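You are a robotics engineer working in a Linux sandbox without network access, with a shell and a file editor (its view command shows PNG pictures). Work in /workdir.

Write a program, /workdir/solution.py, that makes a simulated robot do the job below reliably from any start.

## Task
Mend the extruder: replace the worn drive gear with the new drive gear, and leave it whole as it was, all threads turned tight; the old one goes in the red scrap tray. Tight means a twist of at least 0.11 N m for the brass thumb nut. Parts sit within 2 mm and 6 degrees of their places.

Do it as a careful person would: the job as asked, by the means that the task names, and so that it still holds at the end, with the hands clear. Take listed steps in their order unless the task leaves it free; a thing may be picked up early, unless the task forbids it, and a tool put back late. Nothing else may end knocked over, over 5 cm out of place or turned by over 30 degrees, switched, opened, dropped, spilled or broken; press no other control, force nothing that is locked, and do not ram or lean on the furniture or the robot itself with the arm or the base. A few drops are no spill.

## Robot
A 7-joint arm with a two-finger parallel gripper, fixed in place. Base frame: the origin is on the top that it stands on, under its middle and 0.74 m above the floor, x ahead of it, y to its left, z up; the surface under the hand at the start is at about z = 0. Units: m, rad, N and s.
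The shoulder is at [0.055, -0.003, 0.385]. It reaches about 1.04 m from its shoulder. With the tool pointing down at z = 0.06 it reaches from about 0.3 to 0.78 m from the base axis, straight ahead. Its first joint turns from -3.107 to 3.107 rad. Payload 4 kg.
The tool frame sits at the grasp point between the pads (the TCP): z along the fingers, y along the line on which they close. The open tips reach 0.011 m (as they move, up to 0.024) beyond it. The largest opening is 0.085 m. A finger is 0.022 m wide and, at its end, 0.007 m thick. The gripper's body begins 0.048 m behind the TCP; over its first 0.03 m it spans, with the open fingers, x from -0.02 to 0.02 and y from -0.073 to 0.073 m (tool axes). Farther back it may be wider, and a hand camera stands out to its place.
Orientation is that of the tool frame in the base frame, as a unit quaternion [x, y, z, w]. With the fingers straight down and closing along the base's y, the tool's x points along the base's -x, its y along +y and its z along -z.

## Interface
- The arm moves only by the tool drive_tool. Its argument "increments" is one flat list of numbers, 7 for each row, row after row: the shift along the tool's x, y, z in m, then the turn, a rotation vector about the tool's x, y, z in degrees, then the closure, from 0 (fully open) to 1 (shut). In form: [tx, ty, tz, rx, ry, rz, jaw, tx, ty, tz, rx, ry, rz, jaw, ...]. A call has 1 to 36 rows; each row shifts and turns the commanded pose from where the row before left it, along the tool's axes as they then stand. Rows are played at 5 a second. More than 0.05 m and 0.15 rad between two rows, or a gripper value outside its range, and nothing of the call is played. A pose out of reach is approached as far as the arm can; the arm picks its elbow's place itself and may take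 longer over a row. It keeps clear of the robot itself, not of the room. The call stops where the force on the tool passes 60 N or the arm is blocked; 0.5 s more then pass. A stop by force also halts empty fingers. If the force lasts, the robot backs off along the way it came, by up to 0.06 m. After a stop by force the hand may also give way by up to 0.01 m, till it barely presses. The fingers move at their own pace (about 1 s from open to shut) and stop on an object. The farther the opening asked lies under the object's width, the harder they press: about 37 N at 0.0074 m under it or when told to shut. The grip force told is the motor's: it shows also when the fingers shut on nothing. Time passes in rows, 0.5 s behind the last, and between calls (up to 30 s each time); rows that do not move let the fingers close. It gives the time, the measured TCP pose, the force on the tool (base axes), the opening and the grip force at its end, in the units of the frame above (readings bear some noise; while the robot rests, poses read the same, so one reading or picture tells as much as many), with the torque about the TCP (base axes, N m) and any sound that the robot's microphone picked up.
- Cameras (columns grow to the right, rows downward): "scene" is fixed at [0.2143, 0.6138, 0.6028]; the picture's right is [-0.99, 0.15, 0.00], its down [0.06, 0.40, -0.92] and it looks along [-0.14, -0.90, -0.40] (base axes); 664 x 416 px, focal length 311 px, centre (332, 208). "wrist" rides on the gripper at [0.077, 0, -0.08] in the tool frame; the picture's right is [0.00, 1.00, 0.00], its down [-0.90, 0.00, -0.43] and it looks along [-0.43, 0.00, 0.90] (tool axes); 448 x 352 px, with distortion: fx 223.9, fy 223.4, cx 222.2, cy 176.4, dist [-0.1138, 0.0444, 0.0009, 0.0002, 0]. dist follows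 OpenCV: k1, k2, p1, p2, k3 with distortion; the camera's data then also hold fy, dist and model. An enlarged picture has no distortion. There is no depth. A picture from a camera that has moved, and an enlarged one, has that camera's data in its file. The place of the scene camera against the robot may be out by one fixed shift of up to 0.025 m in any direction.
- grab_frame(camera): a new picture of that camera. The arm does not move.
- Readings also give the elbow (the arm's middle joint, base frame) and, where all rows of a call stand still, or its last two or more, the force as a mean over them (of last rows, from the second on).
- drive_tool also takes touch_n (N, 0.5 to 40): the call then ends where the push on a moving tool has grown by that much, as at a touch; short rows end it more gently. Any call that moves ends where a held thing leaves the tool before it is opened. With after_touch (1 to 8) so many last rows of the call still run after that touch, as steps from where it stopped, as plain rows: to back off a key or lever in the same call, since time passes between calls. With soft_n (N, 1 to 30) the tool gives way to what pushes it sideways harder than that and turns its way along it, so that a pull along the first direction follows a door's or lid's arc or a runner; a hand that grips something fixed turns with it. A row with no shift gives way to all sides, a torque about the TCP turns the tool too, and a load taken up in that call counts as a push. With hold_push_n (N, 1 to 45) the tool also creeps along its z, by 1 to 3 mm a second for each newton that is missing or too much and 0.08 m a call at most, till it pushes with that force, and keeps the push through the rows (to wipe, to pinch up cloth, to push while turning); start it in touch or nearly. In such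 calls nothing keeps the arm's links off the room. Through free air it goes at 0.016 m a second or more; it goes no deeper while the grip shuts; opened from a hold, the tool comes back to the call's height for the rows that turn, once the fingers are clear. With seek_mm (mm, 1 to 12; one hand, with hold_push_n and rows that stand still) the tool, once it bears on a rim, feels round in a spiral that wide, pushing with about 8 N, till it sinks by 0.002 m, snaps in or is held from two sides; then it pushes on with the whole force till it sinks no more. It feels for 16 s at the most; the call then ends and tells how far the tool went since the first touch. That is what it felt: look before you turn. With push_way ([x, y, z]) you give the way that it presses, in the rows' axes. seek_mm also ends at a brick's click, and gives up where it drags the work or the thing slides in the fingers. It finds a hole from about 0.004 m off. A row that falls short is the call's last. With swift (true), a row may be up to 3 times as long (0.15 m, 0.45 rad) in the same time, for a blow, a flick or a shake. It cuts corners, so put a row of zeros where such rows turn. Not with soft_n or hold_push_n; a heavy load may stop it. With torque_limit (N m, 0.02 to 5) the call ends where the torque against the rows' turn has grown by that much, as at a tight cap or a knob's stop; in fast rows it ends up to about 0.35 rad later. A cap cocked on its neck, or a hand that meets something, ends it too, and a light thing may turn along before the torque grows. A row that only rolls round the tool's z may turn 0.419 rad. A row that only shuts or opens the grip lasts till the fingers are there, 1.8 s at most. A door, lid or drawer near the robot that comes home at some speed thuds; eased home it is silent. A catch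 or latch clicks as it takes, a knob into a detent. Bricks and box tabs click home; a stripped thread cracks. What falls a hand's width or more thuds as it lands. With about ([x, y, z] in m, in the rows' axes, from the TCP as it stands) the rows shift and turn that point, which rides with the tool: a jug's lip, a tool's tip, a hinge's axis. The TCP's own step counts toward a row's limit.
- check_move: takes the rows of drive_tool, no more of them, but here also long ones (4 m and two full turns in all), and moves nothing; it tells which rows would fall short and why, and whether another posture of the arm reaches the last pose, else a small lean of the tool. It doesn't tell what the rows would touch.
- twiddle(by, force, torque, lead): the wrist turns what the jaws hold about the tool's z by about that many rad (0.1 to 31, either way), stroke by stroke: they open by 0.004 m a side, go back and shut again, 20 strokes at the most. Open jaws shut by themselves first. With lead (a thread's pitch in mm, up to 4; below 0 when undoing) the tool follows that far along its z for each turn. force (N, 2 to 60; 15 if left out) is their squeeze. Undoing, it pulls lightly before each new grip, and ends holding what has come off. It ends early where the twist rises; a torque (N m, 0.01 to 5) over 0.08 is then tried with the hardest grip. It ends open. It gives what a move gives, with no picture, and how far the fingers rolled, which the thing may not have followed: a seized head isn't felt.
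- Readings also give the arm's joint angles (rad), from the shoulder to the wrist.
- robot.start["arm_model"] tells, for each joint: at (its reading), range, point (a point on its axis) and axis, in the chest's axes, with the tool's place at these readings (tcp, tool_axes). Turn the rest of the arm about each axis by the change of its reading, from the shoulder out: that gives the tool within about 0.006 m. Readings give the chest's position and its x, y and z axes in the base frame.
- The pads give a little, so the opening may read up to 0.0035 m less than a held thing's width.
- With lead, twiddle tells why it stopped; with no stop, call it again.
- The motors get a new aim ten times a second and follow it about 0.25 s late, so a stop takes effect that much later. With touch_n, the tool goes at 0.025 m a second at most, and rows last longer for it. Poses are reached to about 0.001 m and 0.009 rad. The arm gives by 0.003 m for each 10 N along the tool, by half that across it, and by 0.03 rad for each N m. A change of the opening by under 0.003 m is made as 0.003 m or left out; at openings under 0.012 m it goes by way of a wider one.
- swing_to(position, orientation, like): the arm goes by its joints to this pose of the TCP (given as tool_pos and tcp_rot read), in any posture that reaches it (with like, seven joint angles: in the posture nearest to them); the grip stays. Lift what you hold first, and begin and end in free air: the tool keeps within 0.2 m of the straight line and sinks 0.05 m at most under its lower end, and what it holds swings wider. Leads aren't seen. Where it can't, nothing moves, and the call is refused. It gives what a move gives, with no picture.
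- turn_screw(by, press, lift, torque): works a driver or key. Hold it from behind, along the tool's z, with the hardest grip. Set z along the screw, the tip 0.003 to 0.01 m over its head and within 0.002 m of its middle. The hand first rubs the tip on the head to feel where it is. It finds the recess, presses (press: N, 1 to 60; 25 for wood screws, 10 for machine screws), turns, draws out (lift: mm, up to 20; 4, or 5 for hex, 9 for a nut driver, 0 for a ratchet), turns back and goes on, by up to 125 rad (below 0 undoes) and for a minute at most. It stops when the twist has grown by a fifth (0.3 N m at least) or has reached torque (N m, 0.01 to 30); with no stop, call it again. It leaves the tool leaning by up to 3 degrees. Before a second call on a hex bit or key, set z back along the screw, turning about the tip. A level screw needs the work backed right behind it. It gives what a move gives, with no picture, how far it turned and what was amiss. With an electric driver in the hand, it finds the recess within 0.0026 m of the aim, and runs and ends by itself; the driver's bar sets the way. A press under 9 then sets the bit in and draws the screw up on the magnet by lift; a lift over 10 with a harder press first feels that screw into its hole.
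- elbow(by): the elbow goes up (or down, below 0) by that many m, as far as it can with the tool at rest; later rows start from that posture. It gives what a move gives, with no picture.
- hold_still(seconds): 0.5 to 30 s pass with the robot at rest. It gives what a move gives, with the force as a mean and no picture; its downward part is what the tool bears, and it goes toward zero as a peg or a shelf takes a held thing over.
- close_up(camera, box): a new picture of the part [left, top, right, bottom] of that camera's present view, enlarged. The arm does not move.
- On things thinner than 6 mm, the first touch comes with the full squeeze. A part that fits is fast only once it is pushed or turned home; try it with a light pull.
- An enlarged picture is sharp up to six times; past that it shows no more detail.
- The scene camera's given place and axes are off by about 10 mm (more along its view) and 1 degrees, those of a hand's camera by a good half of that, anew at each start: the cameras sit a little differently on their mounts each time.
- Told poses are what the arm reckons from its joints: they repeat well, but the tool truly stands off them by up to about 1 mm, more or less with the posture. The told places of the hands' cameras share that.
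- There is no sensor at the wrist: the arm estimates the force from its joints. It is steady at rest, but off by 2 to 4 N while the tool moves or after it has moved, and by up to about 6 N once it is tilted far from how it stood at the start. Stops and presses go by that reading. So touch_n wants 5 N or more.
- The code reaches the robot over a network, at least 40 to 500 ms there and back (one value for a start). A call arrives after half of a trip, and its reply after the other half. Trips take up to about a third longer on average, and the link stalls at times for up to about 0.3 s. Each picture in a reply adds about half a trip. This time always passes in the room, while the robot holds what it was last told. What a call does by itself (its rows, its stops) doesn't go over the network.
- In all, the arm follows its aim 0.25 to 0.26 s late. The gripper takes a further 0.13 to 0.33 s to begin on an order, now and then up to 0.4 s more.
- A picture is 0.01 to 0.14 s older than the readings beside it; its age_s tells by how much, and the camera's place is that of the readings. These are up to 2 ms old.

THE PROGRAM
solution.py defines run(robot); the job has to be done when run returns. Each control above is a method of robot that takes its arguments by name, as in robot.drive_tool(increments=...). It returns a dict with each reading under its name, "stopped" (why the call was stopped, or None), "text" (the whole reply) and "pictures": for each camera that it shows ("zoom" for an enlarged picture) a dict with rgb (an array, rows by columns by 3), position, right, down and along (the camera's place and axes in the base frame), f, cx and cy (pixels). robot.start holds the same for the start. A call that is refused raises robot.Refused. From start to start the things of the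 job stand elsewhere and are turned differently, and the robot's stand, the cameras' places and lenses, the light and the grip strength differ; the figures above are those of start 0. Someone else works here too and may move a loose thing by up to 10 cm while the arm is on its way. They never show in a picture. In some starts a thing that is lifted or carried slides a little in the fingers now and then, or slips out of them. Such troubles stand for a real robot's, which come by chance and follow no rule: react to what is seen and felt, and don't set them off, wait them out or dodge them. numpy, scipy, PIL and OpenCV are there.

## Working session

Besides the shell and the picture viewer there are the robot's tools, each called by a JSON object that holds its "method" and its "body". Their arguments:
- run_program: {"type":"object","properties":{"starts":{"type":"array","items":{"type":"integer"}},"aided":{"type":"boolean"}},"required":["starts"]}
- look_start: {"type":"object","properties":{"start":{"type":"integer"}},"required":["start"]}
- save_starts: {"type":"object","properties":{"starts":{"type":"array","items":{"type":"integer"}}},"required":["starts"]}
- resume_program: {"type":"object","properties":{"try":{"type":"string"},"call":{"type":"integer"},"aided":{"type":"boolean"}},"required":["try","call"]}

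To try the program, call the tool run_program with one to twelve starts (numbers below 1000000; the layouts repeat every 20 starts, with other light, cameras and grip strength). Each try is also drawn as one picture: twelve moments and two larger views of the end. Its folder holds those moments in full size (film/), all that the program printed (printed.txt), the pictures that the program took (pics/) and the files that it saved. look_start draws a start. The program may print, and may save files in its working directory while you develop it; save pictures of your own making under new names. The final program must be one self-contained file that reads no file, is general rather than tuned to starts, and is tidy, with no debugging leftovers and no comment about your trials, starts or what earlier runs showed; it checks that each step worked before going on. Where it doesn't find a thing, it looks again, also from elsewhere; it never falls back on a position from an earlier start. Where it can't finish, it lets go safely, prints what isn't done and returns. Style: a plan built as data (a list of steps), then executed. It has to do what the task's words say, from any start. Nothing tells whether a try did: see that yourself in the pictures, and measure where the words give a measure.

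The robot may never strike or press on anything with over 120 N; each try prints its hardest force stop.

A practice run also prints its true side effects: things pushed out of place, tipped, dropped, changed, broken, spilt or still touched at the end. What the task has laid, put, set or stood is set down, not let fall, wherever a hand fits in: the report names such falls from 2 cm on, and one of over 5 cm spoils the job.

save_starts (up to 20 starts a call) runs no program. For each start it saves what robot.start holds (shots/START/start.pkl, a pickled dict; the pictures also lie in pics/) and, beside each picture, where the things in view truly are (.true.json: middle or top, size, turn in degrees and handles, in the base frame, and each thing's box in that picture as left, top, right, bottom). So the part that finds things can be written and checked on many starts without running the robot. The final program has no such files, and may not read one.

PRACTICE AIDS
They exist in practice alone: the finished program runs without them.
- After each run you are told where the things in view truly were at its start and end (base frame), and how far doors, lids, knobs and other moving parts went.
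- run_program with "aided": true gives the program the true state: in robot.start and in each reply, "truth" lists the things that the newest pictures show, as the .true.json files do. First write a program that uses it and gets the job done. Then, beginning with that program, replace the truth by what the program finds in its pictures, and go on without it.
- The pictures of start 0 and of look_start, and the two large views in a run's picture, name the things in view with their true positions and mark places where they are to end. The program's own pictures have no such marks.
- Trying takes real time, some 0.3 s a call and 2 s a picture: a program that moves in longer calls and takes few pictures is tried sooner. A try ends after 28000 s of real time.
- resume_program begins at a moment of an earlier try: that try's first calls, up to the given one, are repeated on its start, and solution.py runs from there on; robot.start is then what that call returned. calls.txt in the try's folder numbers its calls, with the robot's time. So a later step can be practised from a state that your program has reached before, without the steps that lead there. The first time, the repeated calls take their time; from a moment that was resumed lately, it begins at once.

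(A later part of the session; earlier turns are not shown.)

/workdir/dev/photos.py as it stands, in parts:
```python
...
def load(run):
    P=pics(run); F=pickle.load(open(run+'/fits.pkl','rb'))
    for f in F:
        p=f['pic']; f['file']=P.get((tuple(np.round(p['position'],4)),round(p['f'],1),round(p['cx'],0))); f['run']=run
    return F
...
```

```bash
cd /workdir && grep -n "screw_on" runs/013_start0/log.txt | head; awk '/screw_on\(rear/{f=1} f{print}' runs/013_start0/log.txt | cut -c1-230 | head -90
```

```text
469: 277  466.4   > screw_on(rear nut)
566: 334  605.7   > screw_on(front nut)
651: 386  808.6   ! screw_on Unfinished('the front nut did not come tight')
 277  466.4   > screw_on(rear nut)
 277  466.4    > over_nut(rear nut)
 278  468.2     ~drive 4  p=[ 14.6  15.7 140.3] y=160.1 F=[0.6, -0.3, -0.1] Tz=0.15 w=24.4 g=0.0 j3=0.33 
 279  468.9     ~drive 1  p=[ 15.7  15.7 125.7] y=160.1 F=[0.7, 0.0, 0.9] Tz=0.02 w=24.4 g=0.1 j3=0.32 
 280  470.3     ~drive 4 ['touch_n'] p=[ 15.4  16.1 109.4] y=160.1 F=[-0.8, -0.8, 0.5] Tz=0.17 w=24.4 g=0.1 j3=0.30 
 281  472.0     ~drive 2  p=[ 15.3  15.8 108.8] y=160.1 F=[-0.5, -1.0, 1.2] Tz=0.16 w=24.4 g=0.1 j3=0.30 
 282  473.0     ~drive 2  p=[ 15.4  15.8 108.9] y=160.1 F=[-0.4, -1.0, 1.2] Tz=0.16 w=24.4 g=0.1 j3=0.30 
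 283  473.0        search NUT <[14.7 16.  98.3] 5.8 s0.94> true nut [14.6 16.2 98. ] yaw 162 tilt 0
 283  473.0     = on_seat(rear nut, 0.013) -> <[15.6 15.7 97.3] 5.8 s0.94> true nut [14.6 16.2 98. ] yaw 162 tilt 0
 283  473.0    = nut_top(rear nut) -> 0.09726 
 283  473.0    > strokes(4, -1, 0.0015)
 284  485.2     ~drive 32  p=[ 15.7  15.7 109.2] y=160.1 F=[0.3, 0.9, -0.1] Tz=0.09 w=25.3 g=0.1 j3=0.31 
 285  497.3     ~drive 32  p=[ 15.8  15.8 108.9] y=160.1 F=[0.5, 1.1, -0.3] Tz=0.06 w=24.4 g=0.0 j3=0.31 
 286  498.3     ~drive 2  p=[ 15.5  15.7 109.1] y=160.1 F=[0.5, 1.1, -0.2] Tz=0.06 w=24.4 g=0.0 j3=0.31 
 287  498.3        search NUT <[14.7 16.  97.3] -9.6 s1.02> true nut [14.6 16.2 97. ] yaw -51 tilt 0
 287  498.3     = on_seat(rear nut, 0.013) -> <[15.6 15.7 96.2] -9.6 s1.02> true nut [14.6 16.2 97. ] yaw -51 tilt 0
 287  498.3    = nut_top(rear nut) -> 0.0962 
 287  498.3    > strokes(4, -1, 0.0015)
 288  511.0     ~drive 32  p=[ 15.6  15.5 108.8] y=159.8 F=[1.7, -0.3, 0.9] Tz=0.08 w=25.5 g=0.0 j3=0.32 
 289  523.1     ~drive 32  p=[ 16.2  15.8 108.8] y=159.8 F=[1.3, 0.0, 1.9] Tz=0.19 w=24.8 g=0.0 j3=0.32 
 290  524.1     ~drive 2  p=[ 15.7  15.8 109.2] y=159.9 F=[1.3, 0.0, 1.9] Tz=0.19 w=24.8 g=0.1 j3=0.32 
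 291  524.1        search NUT <[14.7 16.  96. ] 9.6 s1.10> true nut [14.6 16.2 95. ] yaw 94 tilt 0
 291  524.1     = on_seat(rear nut, 0.013) -> <[15.6 15.7 94.9] 9.6 s1.10> true nut [14.6 16.2 95. ] yaw 94 tilt 0
 291  524.1    = nut_top(rear nut) -> 0.09494 
 291  524.1    > strokes(2, -1, 0.0015)
 292  536.4     ~drive 32  p=[ 15.5  15.5 108.8] y=160.1 F=[2.3, -0.9, 0.4] Tz=0.11 w=24.8 g=0.0 j3=0.32 
 293  537.4     ~drive 2  p=[ 15.4  15.3 109.3] y=160.1 F=[2.3, -0.9, 0.4] Tz=0.11 w=24.8 g=0.0 j3=0.32 
 294  537.4        search NUT <[14.8 16.  95.6] 10.9 s1.07> true nut [14.6 16.2 95. ] yaw 167 tilt 0
 294  537.4     = on_seat(rear nut, 0.013) -> <[15.6 15.8 94.6] 10.9 s1.07> true nut [14.6 16.2 95. ] yaw 167 tilt 0
 294  537.4    = nut_top(rear nut) -> 0.09461 
 294  537.4    > strokes(1, -1, 0.0015)
 295  544.1     ~drive 16  p=[ 15.6  15.6 109.1] y=159.8 F=[0.5, 0.8, -0.2] Tz=0.08 w=25.5 g=0.0 j3=0.33 
 296  545.0     ~drive 2  p=[ 15.5  15.4 109.3] y=159.8 F=[0.5, 0.8, -0.3] Tz=0.08 w=25.5 g=0.0 j3=0.33 
 297  545.0        search NUT <[14.6 16.  95.4] 11.3 s1.10> true nut [14.6 16.2 95. ] yaw 24 tilt 0
 297  545.0     = on_seat(rear nut, 0.013) -> <[15.6 15.7 94.2] 11.3 s1.10> true nut [14.6 16.2 95. ] yaw 24 tilt 0
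 297  545.0    = nut_top(rear nut) -> 0.09419 
 298  551.2     ~drive 15  p=[ 15.1  15.7 108.8] y=159.9 F=[0.1, -0.3, 1.0] Tz=0.13 w=17.7 g=36.8 j3=0.32 
 299  552.6     ~drive 2  p=[ 15.2  15.7 108.8] y=159.9 F=[0.5, 1.0, 0.0] Tz=0.1 w=24.4 g=0.0 j3=0.32 
 299  552.6    = twist_nut(6) -> 0.03 
 300  558.2     ~drive 15  p=[ 15.4  15.6 108.8] y=159.9 F=[0.6, -0.4, 0.8] Tz=0.17 w=17.9 g=36.8 j3=0.33 
 301  559.6     ~drive 2  p=[ 15.2  15.7 108.8] y=160.1 F=[0.9, -0.2, 0.8] Tz=0.19 w=24.8 g=0.1 j3=0.33 
 301  559.6    = twist_nut(6) -> -0.02 
 302  565.4     ~drive 15  p=[ 14.9  15.8 109.2] y=160.1 F=[0.9, 0.9, 0.7] Tz=0.22 w=17.9 g=36.5 j3=0.33 
 303  566.8     ~drive 2  p=[ 15.2  15.6 109.1] y=160.1 F=[1.2, 1.6, 0.5] Tz=0.23 w=24.8 g=0.0 j3=0.33 
 303  566.8    = twist_nut(6) -> -0.01 
 304  572.6     ~drive 15  p=[ 15.3  15.7 108.9] y=160.3 F=[0.5, -1.5, 0.5] Tz=0.32 w=17.7 g=36.9 j3=0.31 
 305  574.2     ~drive 2  p=[ 15.3  15.7 108.9] y=159.8 F=[0.6, -0.5, 0.3] Tz=0.14 w=24.4 g=0.2 j3=0.32 
 305  574.2    = twist_nut(6) -> 0.18 
 306  577.0     ~drive 5  p=[ 15.5  15.4 109.3] y=160.3 F=[-0.3, 0.6, 1.0] Tz=0.23 w=17.7 g=36.5 j3=0.32 
 307  578.3     ~drive 2  p=[ 15.5  15.5 109.2] y=159.8 F=[-0.5, 0.7, 0.1] Tz=0.09 w=24.4 g=0.1 j3=0.32 
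 307  578.3    = twist_nut(1) -> 0.14 
 308  579.3     ~drive 2  p=[ 15.5  15.4 109.2] y=159.8 F=[-0.5, 0.7, 0.1] Tz=0.1 w=24.4 g=0.1 j3=0.32 
 309  579.3        search NUT <[14.7 15.9 93.9] 4.9 s1.06> true nut [15.6 16.2 94. ] yaw 179 tilt 0
 309  579.3     = on_seat(rear nut, 0.013) -> <[15.5 15.6 92.9] 4.9 s1.06> true nut [15.6 16.2 94. ] yaw 179 tilt 0
 309  579.3    = nut_top(rear nut) -> 0.09294 
 310  580.5    ~drive 2  p=[ 15.7  15.1 139.4] y=159.8 F=[0.6, 0.1, -0.7] Tz=0.07 w=24.4 g=0.1 j3=0.35 
 310  580.5  > put_on(front nut)
 310  580.5   > stand_back()
 311  582.5    ~drive 7  p=[  0.2 -90.3 219.1] y=215.0 F=[0.9, 0.5, 0.2] Tz=0.07 w=24.4 g=0.1 j3=0.15 
 312  583.4    ~swing 0  p=[ -0.3 -90.2 219.8] y=214.9 F=[0.9, -0.6, -0.9] Tz=0.15 w=24.4 g=0.1 j3=0.11 
 313  583.4    frame sink(0,0,75) fan(0,0,85) nut(-13,-85,9) nut(16,16,94) worn(-139,-110,18) tray(-141,-110,20)
 313  583.4   = stand_back -> . 
 313  583.4   > pick_up(front nut)
 314  584.8    ~drive 4  p=[-12.5 -84.3 139.6] y=214.8 F=[-0.3, -0.7, 0.9] Tz=0.14 w=35.7 g=0.2 j3=0.10 
 315  584.8       search NUT <[-13.6 -85.7  11.4] 62.5 s1.22> true nut [-13.3 -84.8   9. ] yaw -159 tilt 0
 315  584.8    = look_on_bench(front nut, <[-12.7 -84.4   9. ] 64.8 s0.00>, 0.012) -> <[-12.9 -85.2   9. ] 62.5 s1.22> true nut [-13.3 -84.8   9. ] yaw -159 tilt 0
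 316  584.8    frame sink(0,0,75) fan(0,0,85) nut(-13,-85,9) worn(-139,-110,18) tray(-141,-110,20)
 316  584.8    = grip_yaw(front nut, .) -> 4.014 
 317  587.2    ~drive 3  p=[-13.2 -85.1 139.6] y=229.9 F=[0.9, -0.1, 0.2] Tz=0.03 w=35.7 g=0.1 j3=0.03 
 318  588.5    ~drive 4  p=[-12.6 -85.   50.7] y=229.9 F=[0.9, -0.8, 0.6] Tz=0.16 w=28.3 g=0.0 j3=0.03 
 319  588.5       search NUT <[-12.5 -84.5   8.1] 62.4 s1.11> true nut [-13.3 -84.8   9. ] yaw -159 tilt 0
 319  588.5    = look_on_bench(front nut, <[-12.9 -85.2   9. ] 62.5 s1.22>, 0.005) -> <[-12.9 -84.9   9. ] 62.4 s1.11> true nut [-13.3 -84.8   9. ] yaw -159 tilt 0
 320  589.6    ~drive 1  p=[-12.6 -85.   51.1] y=229.9 F=[0.8, -0.8, 0.6] Tz=0.16 w=28.3 g=0.1 j3=0.03 
 321  591.6    ~drive 7 ['touch_n'] p=[-12.9 -84.7  25.2] y=229.9 F=[1.3, -0.2, 0.1] Tz=0.1 w=28.3 g=0.1 j3=0.03 
 322  592.5    ~drive 2  p=[-13.  -84.8  25.7] y=229.9 F=[1.4, -0.2, 0.2] Tz=0.1 w=28.3 g=0.0 j3=0.03 
 323  592.5       search NUT <[-12.6 -84.4   8.6] 62.3 s1.17> true nut [-13.3 -84.8   9. ] yaw -159 tilt 0
 323  592.5    = look_on_bench(front nut, <[-12.9 -84.9   9. ] 62.4 s1.11>, 0.003) -> <[-12.8 -84.7   9. ] 62.3 s1.17> true nut [-13.3 -84.8   9. ] yaw -159 tilt 0
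 324  594.4     ~drive 2  p=[-13.1 -84.8  25.6] y=229.9 F=[1.4, -0.2, 0.3] Tz=0.1 w=17.9 g=37.0 j3=0.03 
 324  594.4    = take(front nut, <[-12.8 -84.7   9. ] 62.3 s1.17>) -> True 
 324  594.4      hold [-0.3 -0.2 16.6] lean 0.1 <[-12.8 -84.7   9. ] 62.3 s0.00> true nut [-13.3 -84.8   9. ] yaw -159 tilt 0
 325  594.4       search NUT <[-13.3 -84.9   9.4] 62.2 s1.18> true nut [-13.3 -84.8   9. ] yaw -159 tilt 0
 325  594.4    = look_on_bench(front nut, <[-12.8 -84.7   9. ] 62.3 s1.17>, 0.003) -> <[-13.1 -84.7   9. ] 62.2 s1.18> true nut [-13.3 -84.8   9. ] yaw -159 tilt 0
 325  594.4     hold [-0.2  0.  16.6] lean 0.1 <[-13.1 -84.7   9. ] 62.2 s0.00> true nut [-13.3 -84.8   9. ] yaw -159 tilt 0
 325  594.4   > insert(front nut)
 326  596.4    ~drive 6  p=[-12.6 -84.7 139.9] y=229.9 F=[0.4, 0.6, 0.0] Tz=-0.02 w=17.9 g=36.7 j3=0.04 
 327  598.6    ~drive 8  p=[-16.  -15.6 139.9] y=180.1 F=[1.3, 0.9, 0.2] Tz=0.11 w=17.9 g=36.6 j3=0.26 
 328  599.7    ~drive 3  p=[-15.6 -15.6 129. ] y=180.1 F=[0.6, 0.3, 0.8] Tz=0.16 w=17.9 g=37.3 j3=0.25 
 329  599.7       search NUT <[-15.6 -15.4 112.7] 12.1 s0.85> true nut [-15.3 -15.9 113. ] yaw 151 tilt 0
 329  599.7    = check_grip(front nut) -> 0 
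 329  599.7      hold [-0.2  0.  16.6] lean 0.1 <[-15.5 -15.5 112.4] 12.4 s0.00> true nut [-15.3 -15.9 113. ] yaw 151 tilt 0
```

```bash
cd /workdir && grep -l "twidd" runs/*/log.txt runs/*/printed.txt 2>/dev/null; grep -h -B1 -A1 "rose to the torque" runs/*/printed.txt runs/*/log.txt 2>/dev/null | cut -c1-400 | head -30; grep -h "twiddle" runs/*/calls.txt | cut -c1-300 | head -30
```

```text
runs/009_start0/log.txt
runs/010_start3/log.txt
runs/010_start5/log.txt
runs/005_start0/printed.txt
runs/006_start0/printed.txt
(177.0, 0.089)
[twiddle{'by': 6, 'lead': 0.7, 'torque': 0.15, 'force': 30}] t=35.5 p=[445.1 298.  110.6]  yaw=-50.1 F=[-0.7, 0.7, -0.2] Tz=-0.11 w=0.0264 gf=0.1 ['fingers rolled: 3.072', 'strokes: 3', 'stopped: the twist at the wrist rose to the torque asked for']
(-5.0, 0.089)
--
(177.0, 0.089)
[twiddle{'by': 6, 'lead': 0.7, 'torque': 0.25, 'force': 30}] t=40.4 p=[ 347.  -445.8  110.1]  yaw=-151.8 F=[-0.2, 0.4, 0.2] Tz=0.24 w=0.0262 gf=0.0 ['fingers rolled: 3.072', 'strokes: 3', 'stopped: the twist at the wrist rose to the torque asked for']
(-16.0, 0.089)
28 61.0 s twiddle
31 98.6 s twiddle
34 136.3 s twiddle
28 61.0 s twiddle
31 98.6 s twiddle
34 136.3 s twiddle
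37 206.5 s twiddle
40 243.1 s twiddle
210 364.4 s twiddle
10 35.5 s twiddle
10 40.4 s twiddle
```

```bash
cd /workdir && grep -h "twidd" runs/009_start0/log.txt runs/010_start3/log.txt runs/010_start5/log.txt runs/00[1-8]*/printed.txt | cut -c1-420 | head -40; grep -n "twiddle" runs/009_start0/solution.py runs/010_start3/solution.py
```

```text
[twiddle{'by': 3, 'lead': 0.7, 'torque': 0.15, 'force': 30}] t=364.4 p=[ 298.9 -445.3  120.6]  yaw=-151.8 F=[0.4, 0.7, 1.0] Tz=-0.03 w=0.0276 gf=0.0 ['fingers rolled: 3.002', 'strokes: 2']
[twiddle{'by': 6, 'lead': 0.7, 'torque': 0.15, 'force': 30}] t=35.5 p=[445.1 298.  110.6]  yaw=-50.1 F=[-0.7, 0.7, -0.2] Tz=-0.11 w=0.0264 gf=0.1 ['fingers rolled: 3.072', 'strokes: 3', 'stopped: the twist at the wrist rose to the torque asked for']
[twiddle{'by': 6, 'lead': 0.7, 'torque': 0.25, 'force': 30}] t=40.4 p=[ 347.  -445.8  110.1]  yaw=-151.8 F=[-0.2, 0.4, 0.2] Tz=0.24 w=0.0262 gf=0.0 ['fingers rolled: 3.072', 'strokes: 3', 'stopped: the twist at the wrist rose to the torque asked for']
[twiddle{'by': -6.28, 'lead': -0.7, 'force': 30}] t=61.0 p=[ 0.2978 -0.4449  0.1107]  F=[1.5, 0.1, -0.8] T=[0.12, 0.5, -0.08] w=0.0281 gf=0.1 None ['mean force: [1.48, 0.03, -0.84]', 'fingers rolled: -6.283', 'strokes: 4']
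[twiddle{'by': -6.28, 'lead': -0.7, 'force': 30}] t=98.6 p=[ 0.2978 -0.4454  0.1112]  F=[0.9, -0.5, 0.5] T=[0.06, 0.27, 0.07] w=0.0281 gf=0.1 None ['mean force: [0.93, -0.46, 0.56]', 'fingers rolled: -6.283', 'strokes: 3']
[twiddle{'by': -6.28, 'lead': -0.7, 'force': 30}] t=136.3 p=[ 0.2979 -0.4455  0.1121]  F=[-0.3, -0.6, -0.2] T=[0.25, 0.13, 0.07] w=0.0281 gf=0.1 None ['mean force: [-0.22, -0.59, -0.16]', 'fingers rolled: -6.283', 'strokes: 3']
[twiddle{'by': -12.56, 'lead': -0.8, 'force': 30}] t=206.5 p=[ 0.298  -0.4453  0.1139]  F=[1.4, -0.4, 0.2] T=[0.12, 0.23, 0.23] w=0.0281 gf=0.1 None ['mean force: [1.41, -0.37, 0.19]', 'fingers rolled: -12.566', 'strokes: 5']
[twiddle{'by': -12.56, 'lead': -0.8, 'force': 30}] t=243.1 p=[ 0.2981 -0.446   0.1195]  F=[0.2, 0.4, -0.2] T=[-0.03, 0.18, 0.08] w=0.0179 gf=36.8 it has come off its thread and is still held ['fingers rolled: -7.156', 'strokes: 3', 'stopped: it has come off its thread and is still held']
runs/009_start0/solution.py:110:            r=a.call('twiddle',by=3,lead=0.7,torque=0.15,force=30); log(r['text']); tr('brass thumb nut')
runs/010_start3/solution.py:96:        r=a.call('twiddle',by=6,lead=0.7,torque=0.15 if var=='B' else 0.25,force=30); log(nut())
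```

```bash
cd /workdir && cut -c1-260 runs/010_start3/log.txt | tail -30; sed -n 75,110p runs/010_start3/solution.py; cut -c1-260 runs/010_start5/log.txt | tail -8
```

```text
[go] t=1.2 p=[268.6 472.5 380.8] e[0.  0.1 0.8] yaw=180.0 F=[-0.1, 0.0, -1.5] Tz=-0.09 w=0.0852 gf=0.1 
[swing] t=6.0 p=[445.2 296.9 299.9] e[-0.3 -0.6 -0.1] yaw=68.9 F=[-1.2, 0.8, -1.7] Tz=-0.16 w=0.0852 gf=0.0 
[go] t=7.9 p=[445.4 297.7 139.7] e[-0.1  0.2 -0.3] yaw=68.9 F=[0.4, 0.0, -1.4] Tz=-0.13 w=0.0252 gf=0.1 
[go] t=8.8 p=[445.5 297.3 110.3] e[ 0.  -0.2 -0.2] yaw=68.9 F=[0.8, 0.4, -0.4] Tz=-0.01 w=0.0252 gf=0.0 
B (0.0, 0.089)
[loosen] t=13.2 p=[445.7 297.1 110.8]  yaw=68.4 F=[1.4, -0.5, -0.8] Tz=-0.17 w=0.0243 gf=0.1 
(86.0, 0.089)
[loosen] t=17.5 p=[445.4 297.5 110.4]  yaw=68.7 F=[0.2, 0.9, -0.7] Tz=-0.05 w=0.0255 gf=0.1 
(177.0, 0.089)
[twiddle{'by': 6, 'lead': 0.7, 'torque': 0.15, 'force': 30}] t=35.5 p=[445.1 298.  110.6]  yaw=-50.1 F=[-0.7, 0.7, -0.2] Tz=-0.11 w=0.0264 gf=0.1 ['fingers rolled: 3.072', 'strokes: 3', 'stopped: the twist at the wrist rose to the torque asked for']
(-5.0, 0.089)
probe 3: T -0.11 -0.1 -0.02 -0.18 held 0.16 gf 38.6 nut (-7.0, 0.089) []
probe 3: T -0.18 -0.29 0.02 -0.2 held 0.22 gf 38.6 nut (-9.0, 0.089) []
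probe 3: T -0.2 -0.22 0.02 -0.17 held 0.19 gf 39.4 nut (-12.0, 0.089) []
probe 3: T -0.17 -0.16 0.09 -0.15 held 0.24 gf 38.2 nut (-14.0, 0.089) []
    var={322:'A',269:'B',378:'C',484:'D',167:'E'}[int(round(a.p[0]*1000))]
    def raw(rows,tag=None,**kw):
        r=a.take(robot.drive_tool(increments=[float(v) for row in rows for v in row],**kw))
        if tag: a.show(tag)
        return r
    def nut():
        t=truth(robot.grab_frame(camera='wrist'),'brass thumb nut'); t=min(t,key=lambda t:np.linalg.norm(np.array(t['centre'])[:2]-a.p[:2])); return (t['yaw']-f['yaw']+180)%360-180,t['centre'][2]
    def turn(deg,jaw,step=20):
        n=int(np.ceil(abs(deg)/step)); return [[0,0,0,0,0,deg/n,jaw]]*n
    op=J(0.025); S=lambda j,n=1:[[0]*6+[j]]*n
    def probe(deg,step=5,jaw=1.0):
        t0=raw(S(op,1))['torque'][2]; t1=raw(S(jaw,2))['torque'][2]
        r=raw(turn(deg,jaw,step)+S(jaw,2)); t2=r['torque'][2]; g=r['gripper_force']; r2=raw(S(op,2)); t3=r2['torque'][2]
        log(f'probe {deg}: T {t0} {t1} {t2} {t3} held {t2-t3:.2f} gf {g} nut',nut(),[l for l in (r['text']+'\n'+r2['text']).split('\n') if 'sound' in l or 'crack' in l])
    a.go([a.p[0],a.p[1],0.38]); a.posture(E(-0.0155,-0.0155,0.3),Y+np.pi+1.2)
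    a.go(E(-0.0155,-0.0155,0.14),jaw=op); a.go(E(-0.0155,-0.0155,0.1105),step=0.02); log(var,nut())
    if var=='A':
        raw(S(1.0)+turn(-60,1.0)+S(op),'loosen'); log(nut())
        for i in range(16): probe(10)
    elif var in 'BC':
        for i in range(2): raw(S(1.0)+turn(-90,1.0)+S(op)+turn(90,op),'loosen'); log(nut())
        r=a.call('twiddle',by=6,lead=0.7,torque=0.15 if var=='B' else 0.25,force=30); log(nut())
        for i in range(4): probe(3)
    elif var=='D':
        raw(S(1.0)+turn(-60,1.0),'loosen'); log(nut())
        for i in range(20):
            r=raw(turn(8,1.0)+S(1.0,2),f'tight {i}'); log(nut())
    else:
        raw(turn(-60,op))
        for d in (2,2,3,4,6,8,-2,-3,-4,-6,-8,-10): probe(d)
[loosen] t=22.3 p=[ 347.6 -445.5  110.7]  yaw=-21.6 F=[-0.5, -0.4, 0.3] Tz=0.04 w=0.0255 gf=0.1 
(177.0, 0.089)
[twiddle{'by': 6, 'lead': 0.7, 'torque': 0.25, 'force': 30}] t=40.4 p=[ 347.  -445.8  110.1]  yaw=-151.8 F=[-0.2, 0.4, 0.2] Tz=0.24 w=0.0262 gf=0.0 ['fingers rolled: 3.072', 'strokes: 3', 'stopped: the twist at the wrist rose to the torque asked for']
(-16.0, 0.089)
probe 3: T 0.23 0.19 0.41 0.21 held 0.20 gf 44.8 nut (-16.0, 0.089) []
probe 3: T 0.18 0.33 0.44 0.14 held 0.30 gf 44.8 nut (-18.0, 0.089) []
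probe 3: T 0.15 0.22 0.23 0.03 held 0.20 gf 44.5 nut (-20.0, 0.089) []
probe 3: T 0.01 0.05 0.27 0.07 held 0.20 gf 44.2 nut (-20.0, 0.089) []
```

```bash
cd /workdir && for s in 0 1 6 7 9 12 14 18 19; do echo "start $s"; grep -hE "DROP|LAND" runs/014_start$s/log.txt | cut -c13- | tr -s ' ' | awk '/DROP/{printf "\n  %s",$0} /LAND/{printf " | %s",$0}' | cut -c1-220; echo; done
```

```text
start 0

   DROP front nut out [-15.5 -15.5 140. ] [-11.9 -84. 140. ] 0 2 |  LAND nut [-17.4 -70.8 9. ] 0 |  LAND nut [15.5 16.3 93. ] 0
   DROP rear nut back [ 18.2 -108. 140. ] [ 15.5 15.5 140. ] -1 4 |  LAND nut [-17.4 -70.8 9. ] 0 |  LAND nut [ 16.7 -107.7 9. ] 0
   DROP fan out [ 0. 0. 140.] [ -41.8 -138.1 140. ] -1 4 |  LAND fan [-0.5 1.3 85. ] 0
   DROP heat sink back [ -41.8 -138.1 140. ] [ 0. 0. 140.] 3 4 |  LAND sink [-0.5 0.3 75. ] 0

start 1

   DROP front nut out [-15.5 -15.5 140. ] [ -4. -89.1 140. ] 0 2 |  LAND nut [ 27.4 -64.1 9. ] 180 |  LAND nut [15.2 15.7 93. ] 0
   DROP rear nut back [-21. -80.7 140. ] [ 15.5 15.5 140. ] 2 3 |  LAND nut [ 27.4 -64.1 9. ] 180 |  LAND nut [59. 13. 18.] 151
   DROP fan back [-29.5 -89.2 140. ] [ 0. 0. 140.] 1 3
   DROP heat sink back [-29.5 -89.2 140. ] [ 0. 0. 140.] 0 3
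   DROP worn gear out [ 0. -0. 140.] [-143.3 -108.8 140. ] -1 5
   DROP new gear back [ 38. -168.3 140. ] [ 0. 0. 140.] 0 5

start 6

   DROP front nut back [-21.2 -80.6 140. ] [-15.5 -15.5 140. ] 1 2 |  LAND nut [ 935.7 -2635.4 -719. ] 90 |  LAND nut [15.3 14.4 93. ] 0
   DROP rear nut back [-21.2 -80.6 140. ] [ 15.5 15.5 140. ] 0 3 |  LAND nut [ 935.7 -2635.4 -719. ] 90 |  LAND nut [ 11.8 -126.3 19. ] 90
   DROP fan out [ 0. 0. 140.] [-25.4 -84.9 140. ] 0 3 |  LAND fan [166.7 -53.4 10. ] 0
   DROP heat sink back [ -42.4 -110.3 140. ] [ 0. 0. 140.] 1 3 |  LAND sink [ 28.1 -54.9 18. ] 172
   DROP worn gear out [ 0. 0. 140.] [-139.3 -112.2 140. ] 2 5 |  LAND worn [235.2 -49.8 15. ] 90
   DROP new gear back [ 26.9 -124.9 140. ] [ 0. 0. 140.] 2 4 |  LAND new [-222.2 -206.3 17. ] 68

start 7

   DROP front nut out [-15.5 -15.5 140. ] [-12.2 -84. 140. ] 0 2 |  LAND nut [ 14.8 -203.6 9. ] 0 |  LAND nut [16.3 16.4 93. ] 0
   DROP rear nut back [-12.2 -84. 140. ] [ 15.5 15.5 140. ] -1 3 |  LAND nut [ 14.8 -203.6 9. ] 0 |  LAND nut [-25.9 -73.5 9. ] 0
   DROP fan back [ 11.7 -126. 140. ] [ 0. 0. 140.] 3 4 |  LAND fan [ 12.1 -79.6 10. ] 180
   DROP heat sink back [ -30.3 -149.9 140. ] [ 0. 0. 140.] 3 4 |  LAND sink [119.1 -91.8 11. ] 0
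   DROP worn gear out [ 0. -0. 140.] [-132.3 -117.7 140. ] 3 5 |  LAND worn [-115.9 -84.3 20. ] 90
   DROP new gear back [ 79. -123.3 140. ] [ 0. 0. 140.] 2 4 |  LAND new [-17.6 72.5 13. ] 90

start 9

   DROP front nut back [-63.6 -63.7 140. ] [-15.5 -15.5 140. ] -1 2 |  LAND nut [-58.3 -52.6 21. ] 90 |  LAND nut [15.1 15.4 93. ] 0
   DROP rear nut back [ 0.1 -67.9 140. ] [ 15.5 15.5 140. ] 0 3 |  LAND nut [-58.3 -52.6 21. ] 90 |  LAND nut [ 4.6 -83. 9. ] 180
   DROP fan back [ -4. -165.5 140. ] [ 0. 0. 140.] 3 5 |  LAND fan [ 58.7 -321.9 -730. ] 180
   DROP heat sink out [ 0. 0. 140.] [ -4. -165.5 140. ] 2 5 |  LAND sink [ -46.2 -118.4 26. ] 157
   DROP worn gear out [ 0. 0. 140.] [-133. -103.9 140. ] 3 5 |  LAND worn [-115.6 -91.6 18. ] 0

start 12

   DROP front nut out [-15.5 -15.5 140. ] [-12.2 -84. 140. ] -1 2 |  LAND nut [-16.1 -14.9 98. ] 0 |  LAND nut [15. 16. 93.] 0
   DROP rear nut back [-12.2 -84. 140. ] [ 15.5 15.5 140. ] 2 3 |  LAND nut [-16.1 -14.9 98. ] 0 |  LAND nut [ 32.4 182.9 23. ] 120
   DROP fan out [ 0. -0. 140.] [ -6.3 -90. 140. ] 1 3 |  LAND fan [ -3.3 -64. 10. ] 0
   DROP heat sink back [ 65.7 -102.2 140. ] [ 0. 0. 140.] -1 4 |  LAND sink [ 64.7 -70.2 11. ] 0
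   DROP worn gear out [ 0. -0. 140.] [-137.7 -102.5 140. ] 1 5 |  LAND worn [-75.2 -53.8 14. ] 0
   DROP new gear back [125. 42.9 140. ] [ 0. 0. 140.] 0 4 |  LAND new [92. 30.8 14. ] 0

start 14

   DROP front nut out [-15.5 -15.5 140. ] [-12.2 -84. 140. ] -1 2 |  LAND nut [-15.5 -14.8 98. ] 0 |  LAND nut [15.6 16.1 93. ] 0
   DROP rear nut out [ 15.5 15.5 140. ] [-12.2 -84. 140. ] -1 3 |  LAND nut [-15.5 -14.8 98. ] 0 |  LAND nut [15.6 16.1 98. ] 0

start 18

   DROP front nut back [ 41.8 -96.1 140. ] [-15.5 -15.5 140. ] -1 3 |  LAND nut [ 34.6 -85.5 9. ] 0 |  LAND nut [15.8 16.5 93. ] 0
   DROP rear nut out [ 15.5 15.5 140. ] [-54.2 -83.9 140. ] -1 4 |  LAND nut [ 34.6 -85.5 9. ] 0 |  LAND nut [ 6.7 -2.4 94. ] 180
   DROP fan back [ 89.8 -108.2 140. ] [ 0. 0. 140.] 0 4 |  LAND fan [ 52.6 -63.5 20. ] 12
   DROP heat sink back [ 77.7 -150.1 140. ] [ 0. 0. 140.] 4 5 |  LAND sink [ 122.2 -273.7 -729. ] 0
   DROP worn gear out [ -0. -0. 140.] [-129.9 -109.8 140. ] 1 5 |  LAND worn [-47.4 -66.3 16. ] 90
   DROP new gear back [ -13.4 -102.7 140. ] [ 0. 0. 140.] -1 3 |  LAND new [ 5.4 -178.4 16. ] 90

start 19

   DROP front nut back [-12. -84. 140.] [-15.5 -15.5 140. ] 0 2 |  LAND nut [ -9.5 -45.2 9. ] 0 |  LAND nut [15.5 15.8 93. ] 0
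   DROP rear nut out [ 15.5 15.5 140. ] [ -18. -108. 140.] 3 4 |  LAND nut [ -9.5 -45.2 9. ] 0 |  LAND nut [ 25.6 -111.2 9. ] 180
   DROP fan back [ -42. -108. 140.] [ 0. 0. 140.] 1 3 |  LAND fan [ 89.5 -18.2 10. ] 0
   DROP heat sink out [ 0. -0. 140.] [ -42. -108. 140.] 0 3 |  LAND sink [ -8.5 -64.2 24. ] 160
   DROP worn gear out [ 0. -0. 140.] [-142.8 -112.2 140. ] 3 5 |  LAND worn [-132.4 -111.3 18. ] 0
   DROP new gear back [ -3.9 -162.5 140. ] [ 0. 0. 140.] 3 5
```

```bash
cd /workdir && ls shots | head -30; python3 - <<'E'
import json,glob,numpy as np
for s in range(20):
    T={}
    for f in glob.glob(f'shots/{s}/**/*.true.json',recursive=True):
        d=json.load(open(f))
        for t in (d if isinstance(d,list) else d.get('things',[])):
            T[t['name']]=t
    if s==0: print({k:(v.get('centre'),v.get('size'),v.get('foot_top_z')) for k,v in T.items()})
    g=T.get('new drive gear'); f=T.get('extruder fan')
    sh=np.array([0.055,0])
    print(s, 'gear %.3f'%np.linalg.norm(np.array(g['centre'][:2])-sh) if g else '-', 'fan %.3f'%np.linalg.norm(np.array(f['centre'][:2])-sh) if f else '-', end=' | ')
E
```

```text
0
1
10
11
12
13
14
15
16
17
18
19
2
3
4
5
6
7
8
9
{'new drive gear': ([0.348, -0.345, 0.007], [0.014, 0.013, 0.014], [0.0, 0.014]), 'extruder heat sink': ([0.282, -0.43, 0.069], [0.04, 0.04, 0.011], [0.064, 0.075]), 'extruder fan': ([0.282, -0.43, 0.079], [0.04, 0.04, 0.01], [0.074, 0.084]), 'brass thumb nut': ([0.266, -0.414, 0.089], [0.018, 0.018, 0.009], [0.084, 0.093]), 'red scrap tray': ([0.392, -0.57, 0.01], [0.09, 0.07, 0.02], [0.0, 0.02]), 'leaflet': ([0.105, -0.35, 0.133], [0.42, 0.193, 0.265], [0.0, 0.265]), 'nozzle case': ([0.377, -0.725, 0.025], [0.028, 0.028, 0.05], [0.0, 0.05]), 'nozzle wire case': ([0.442, -0.75, 0.031], [0.052,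 0.018, 0.062], [0.0, 0.062])}
0 gear 0.453 fan 0.486 | 1 gear 0.268 fan 0.302 | 2 gear 0.286 fan 0.299 | 3 gear 0.499 fan 0.469 | 4 gear 0.492 fan 0.469 | 5 gear 0.518 fan 0.511 | 6 gear 0.269 fan 0.302 | 7 gear 0.501 fan 0.469 | 8 gear 0.527 fan 0.486 | 9 gear 0.316 fan 0.302 | 10 gear 0.549 fan 0.469 | 11 - fan 0.302 | 12 gear 0.356 fan 0.486 | 13 gear 0.503 fan 0.469 | 14 gear 0.447 fan 0.469 | 15 gear 0.533 fan 0.486 | 16 - fan 0.302 | 17 gear 0.596 fan 0.486 | 18 gear 0.546 fan 0.469 | 19 gear 0.583 fan 0.486 | 
```

```bash
cd /workdir && python3 --version && cp -r src src_013 && grep -h -A4 "> find_tray" runs/013_start*/log.txt | grep -c "> stand_back"; for s in 0 1 2 3 5 10; do awk '/> find_tray/{f=1} /> lift_off/{f=0} f&&/> stand_back/{n++} END{printf "%d ", n}' runs/013_start$s/log.txt; done; PYTHONPATH=$PYTHONPATH:dev python3 dev/t5.py
```

```text
Python 3.13.15
8
1 1 1 1 1 1 FAN n=12 own 0.45/1.40 dz% -0.1±0.4 err 1.0/1.7 t1.8 | FAN_INVERTED:0.37-1.26 SINK:0.29-0.59 SINK_INVERTED:0.62-1.65
FAN/12 n=1 own 0.69/0.69 dz% -2.3±0.0 err 0.5/0.5 t2.2 | FAN_INVERTED:0.61-0.61 SINK:0.44-0.44 SINK_INVERTED:0.81-0.81
FAN_INVERTED n=9 own 1.02/1.12 dz% -0.3±0.2 err 1.1/1.3 t1.2 | FAN:0.68-0.86 SINK:0.53-0.58 SINK_INVERTED:1.35-1.68
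GEAR n=12 own 1.03/1.25 dz% 0.5±0.5 err 0.8/2.1 t2.5 | NUT:0.24-0.38 NUT_ON_EDGE:0.26-0.34 GEAR_ON_SIDE:0.28-0.42 GEAR_INVERTED:0.69-0.88
GEAR(w) n=3 own 0.97/1.23 dz% 0.1±0.5 err 0.2/0.8 t1.7 | NUT:0.29-0.37 NUT_ON_EDGE:0.30-0.36 GEAR_ON_SIDE:0.33-0.39 GEAR_INVERTED:0.73-0.76
GEAR_INVERTED n=8 own 1.00/1.22 dz% 0.8±1.2 err 1.3/2.3 t0.7 | NUT:0.27-0.39 NUT_ON_EDGE:0.29-0.37 GEAR:0.66-0.87 GEAR_ON_SIDE:0.34-0.47
GEAR_ON_SIDE n=14 own 0.78/0.85 dz% -0.2±1.2 err 1.3/2.0 t8.3 | NUT:0.19-0.34 NUT_ON_EDGE:0.50-0.78 GEAR:0.21-0.39 GEAR_INVERTED:0.33-0.50
GEAR_ON_SIDE(w) n=3 own 0.83/0.88 dz% 1.3±1.4 err 0.7/7.3 t7.0 | NUT:0.30-0.31 NUT_ON_EDGE:0.71-0.73 GEAR:0.29-0.33 GEAR_INVERTED:0.31-0.50
NUT n=49 own 0.83/1.17 dz% 0.4±1.0 err 1.0/2.0 t1.8 | NUT_ON_EDGE:0.24-0.43 GEAR:0.36-0.44 GEAR_ON_SIDE:0.27-0.39 GEAR_INVERTED:0.38-0.85
NUT/151 n=1 own 0.23/0.23 dz% -3.8±0.0 err 8.2/8.2 t2.5 | NUT_ON_EDGE:0.43-0.43 GEAR:0.23-0.23 GEAR_ON_SIDE:0.46-0.46 GEAR_INVERTED:0.25-0.25
NUT_ON_EDGE n=15 own 0.68/0.77 dz% 1.0±1.1 err 1.3/2.6 t2.2 | NUT:0.21-0.27 GEAR:0.20-0.27 GEAR_ON_SIDE:0.57-0.84 GEAR_INVERTED:0.26-0.50
NUT_ON_EDGE/120 n=1 own 0.37/0.37 dz% -3.2±0.0 err 5.6/5.6 t2.0 | NUT:0.40-0.40 GEAR:0.35-0.35 GEAR_ON_SIDE:0.37-0.37 GEAR_INVERTED:0.49-0.49
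SINK n=11 own 0.41/0.99 dz% -0.4±1.2 err 1.1/8.4 t6.8 | FAN:0.19-1.23 FAN_INVERTED:0.38-0.96 SINK_INVERTED:0.46-1.45
SINK_INVERTED n=8 own 0.90/1.41 dz% -0.3±0.1 err 1.2/1.8 t1.7 | FAN:0.20-0.55 FAN_INVERTED:0.54-1.06 SINK:0.37-0.62
SINK_INVERTED/157 n=1 own 1.00/1.00 dz% -2.0±0.0 err 2.2/2.2 t2.9 | FAN:0.34-0.34 FAN_INVERTED:0.58-0.58 SINK:0.43-0.43
SINK_INVERTED/160 n=1 own 0.97/0.97 dz% 3.0±0.0 err 0.7/0.7 t0.5 | FAN:0.33-0.33 FAN_INVERTED:0.58-0.58 SINK:0.42-0.42
SINK_INVERTED/172 n=1 own 1.19/1.19 dz% 3.0±0.0 err 0.7/0.7 t1.9 | FAN:0.41-0.41 FAN_INVERTED:0.70-0.70 SINK:0.49-0.49
edge FAN:0.20-0.36 FAN_INVERTED:0.20-0.46 SINK:0.19-0.37 SINK_INVERTED:0.28-0.65
```

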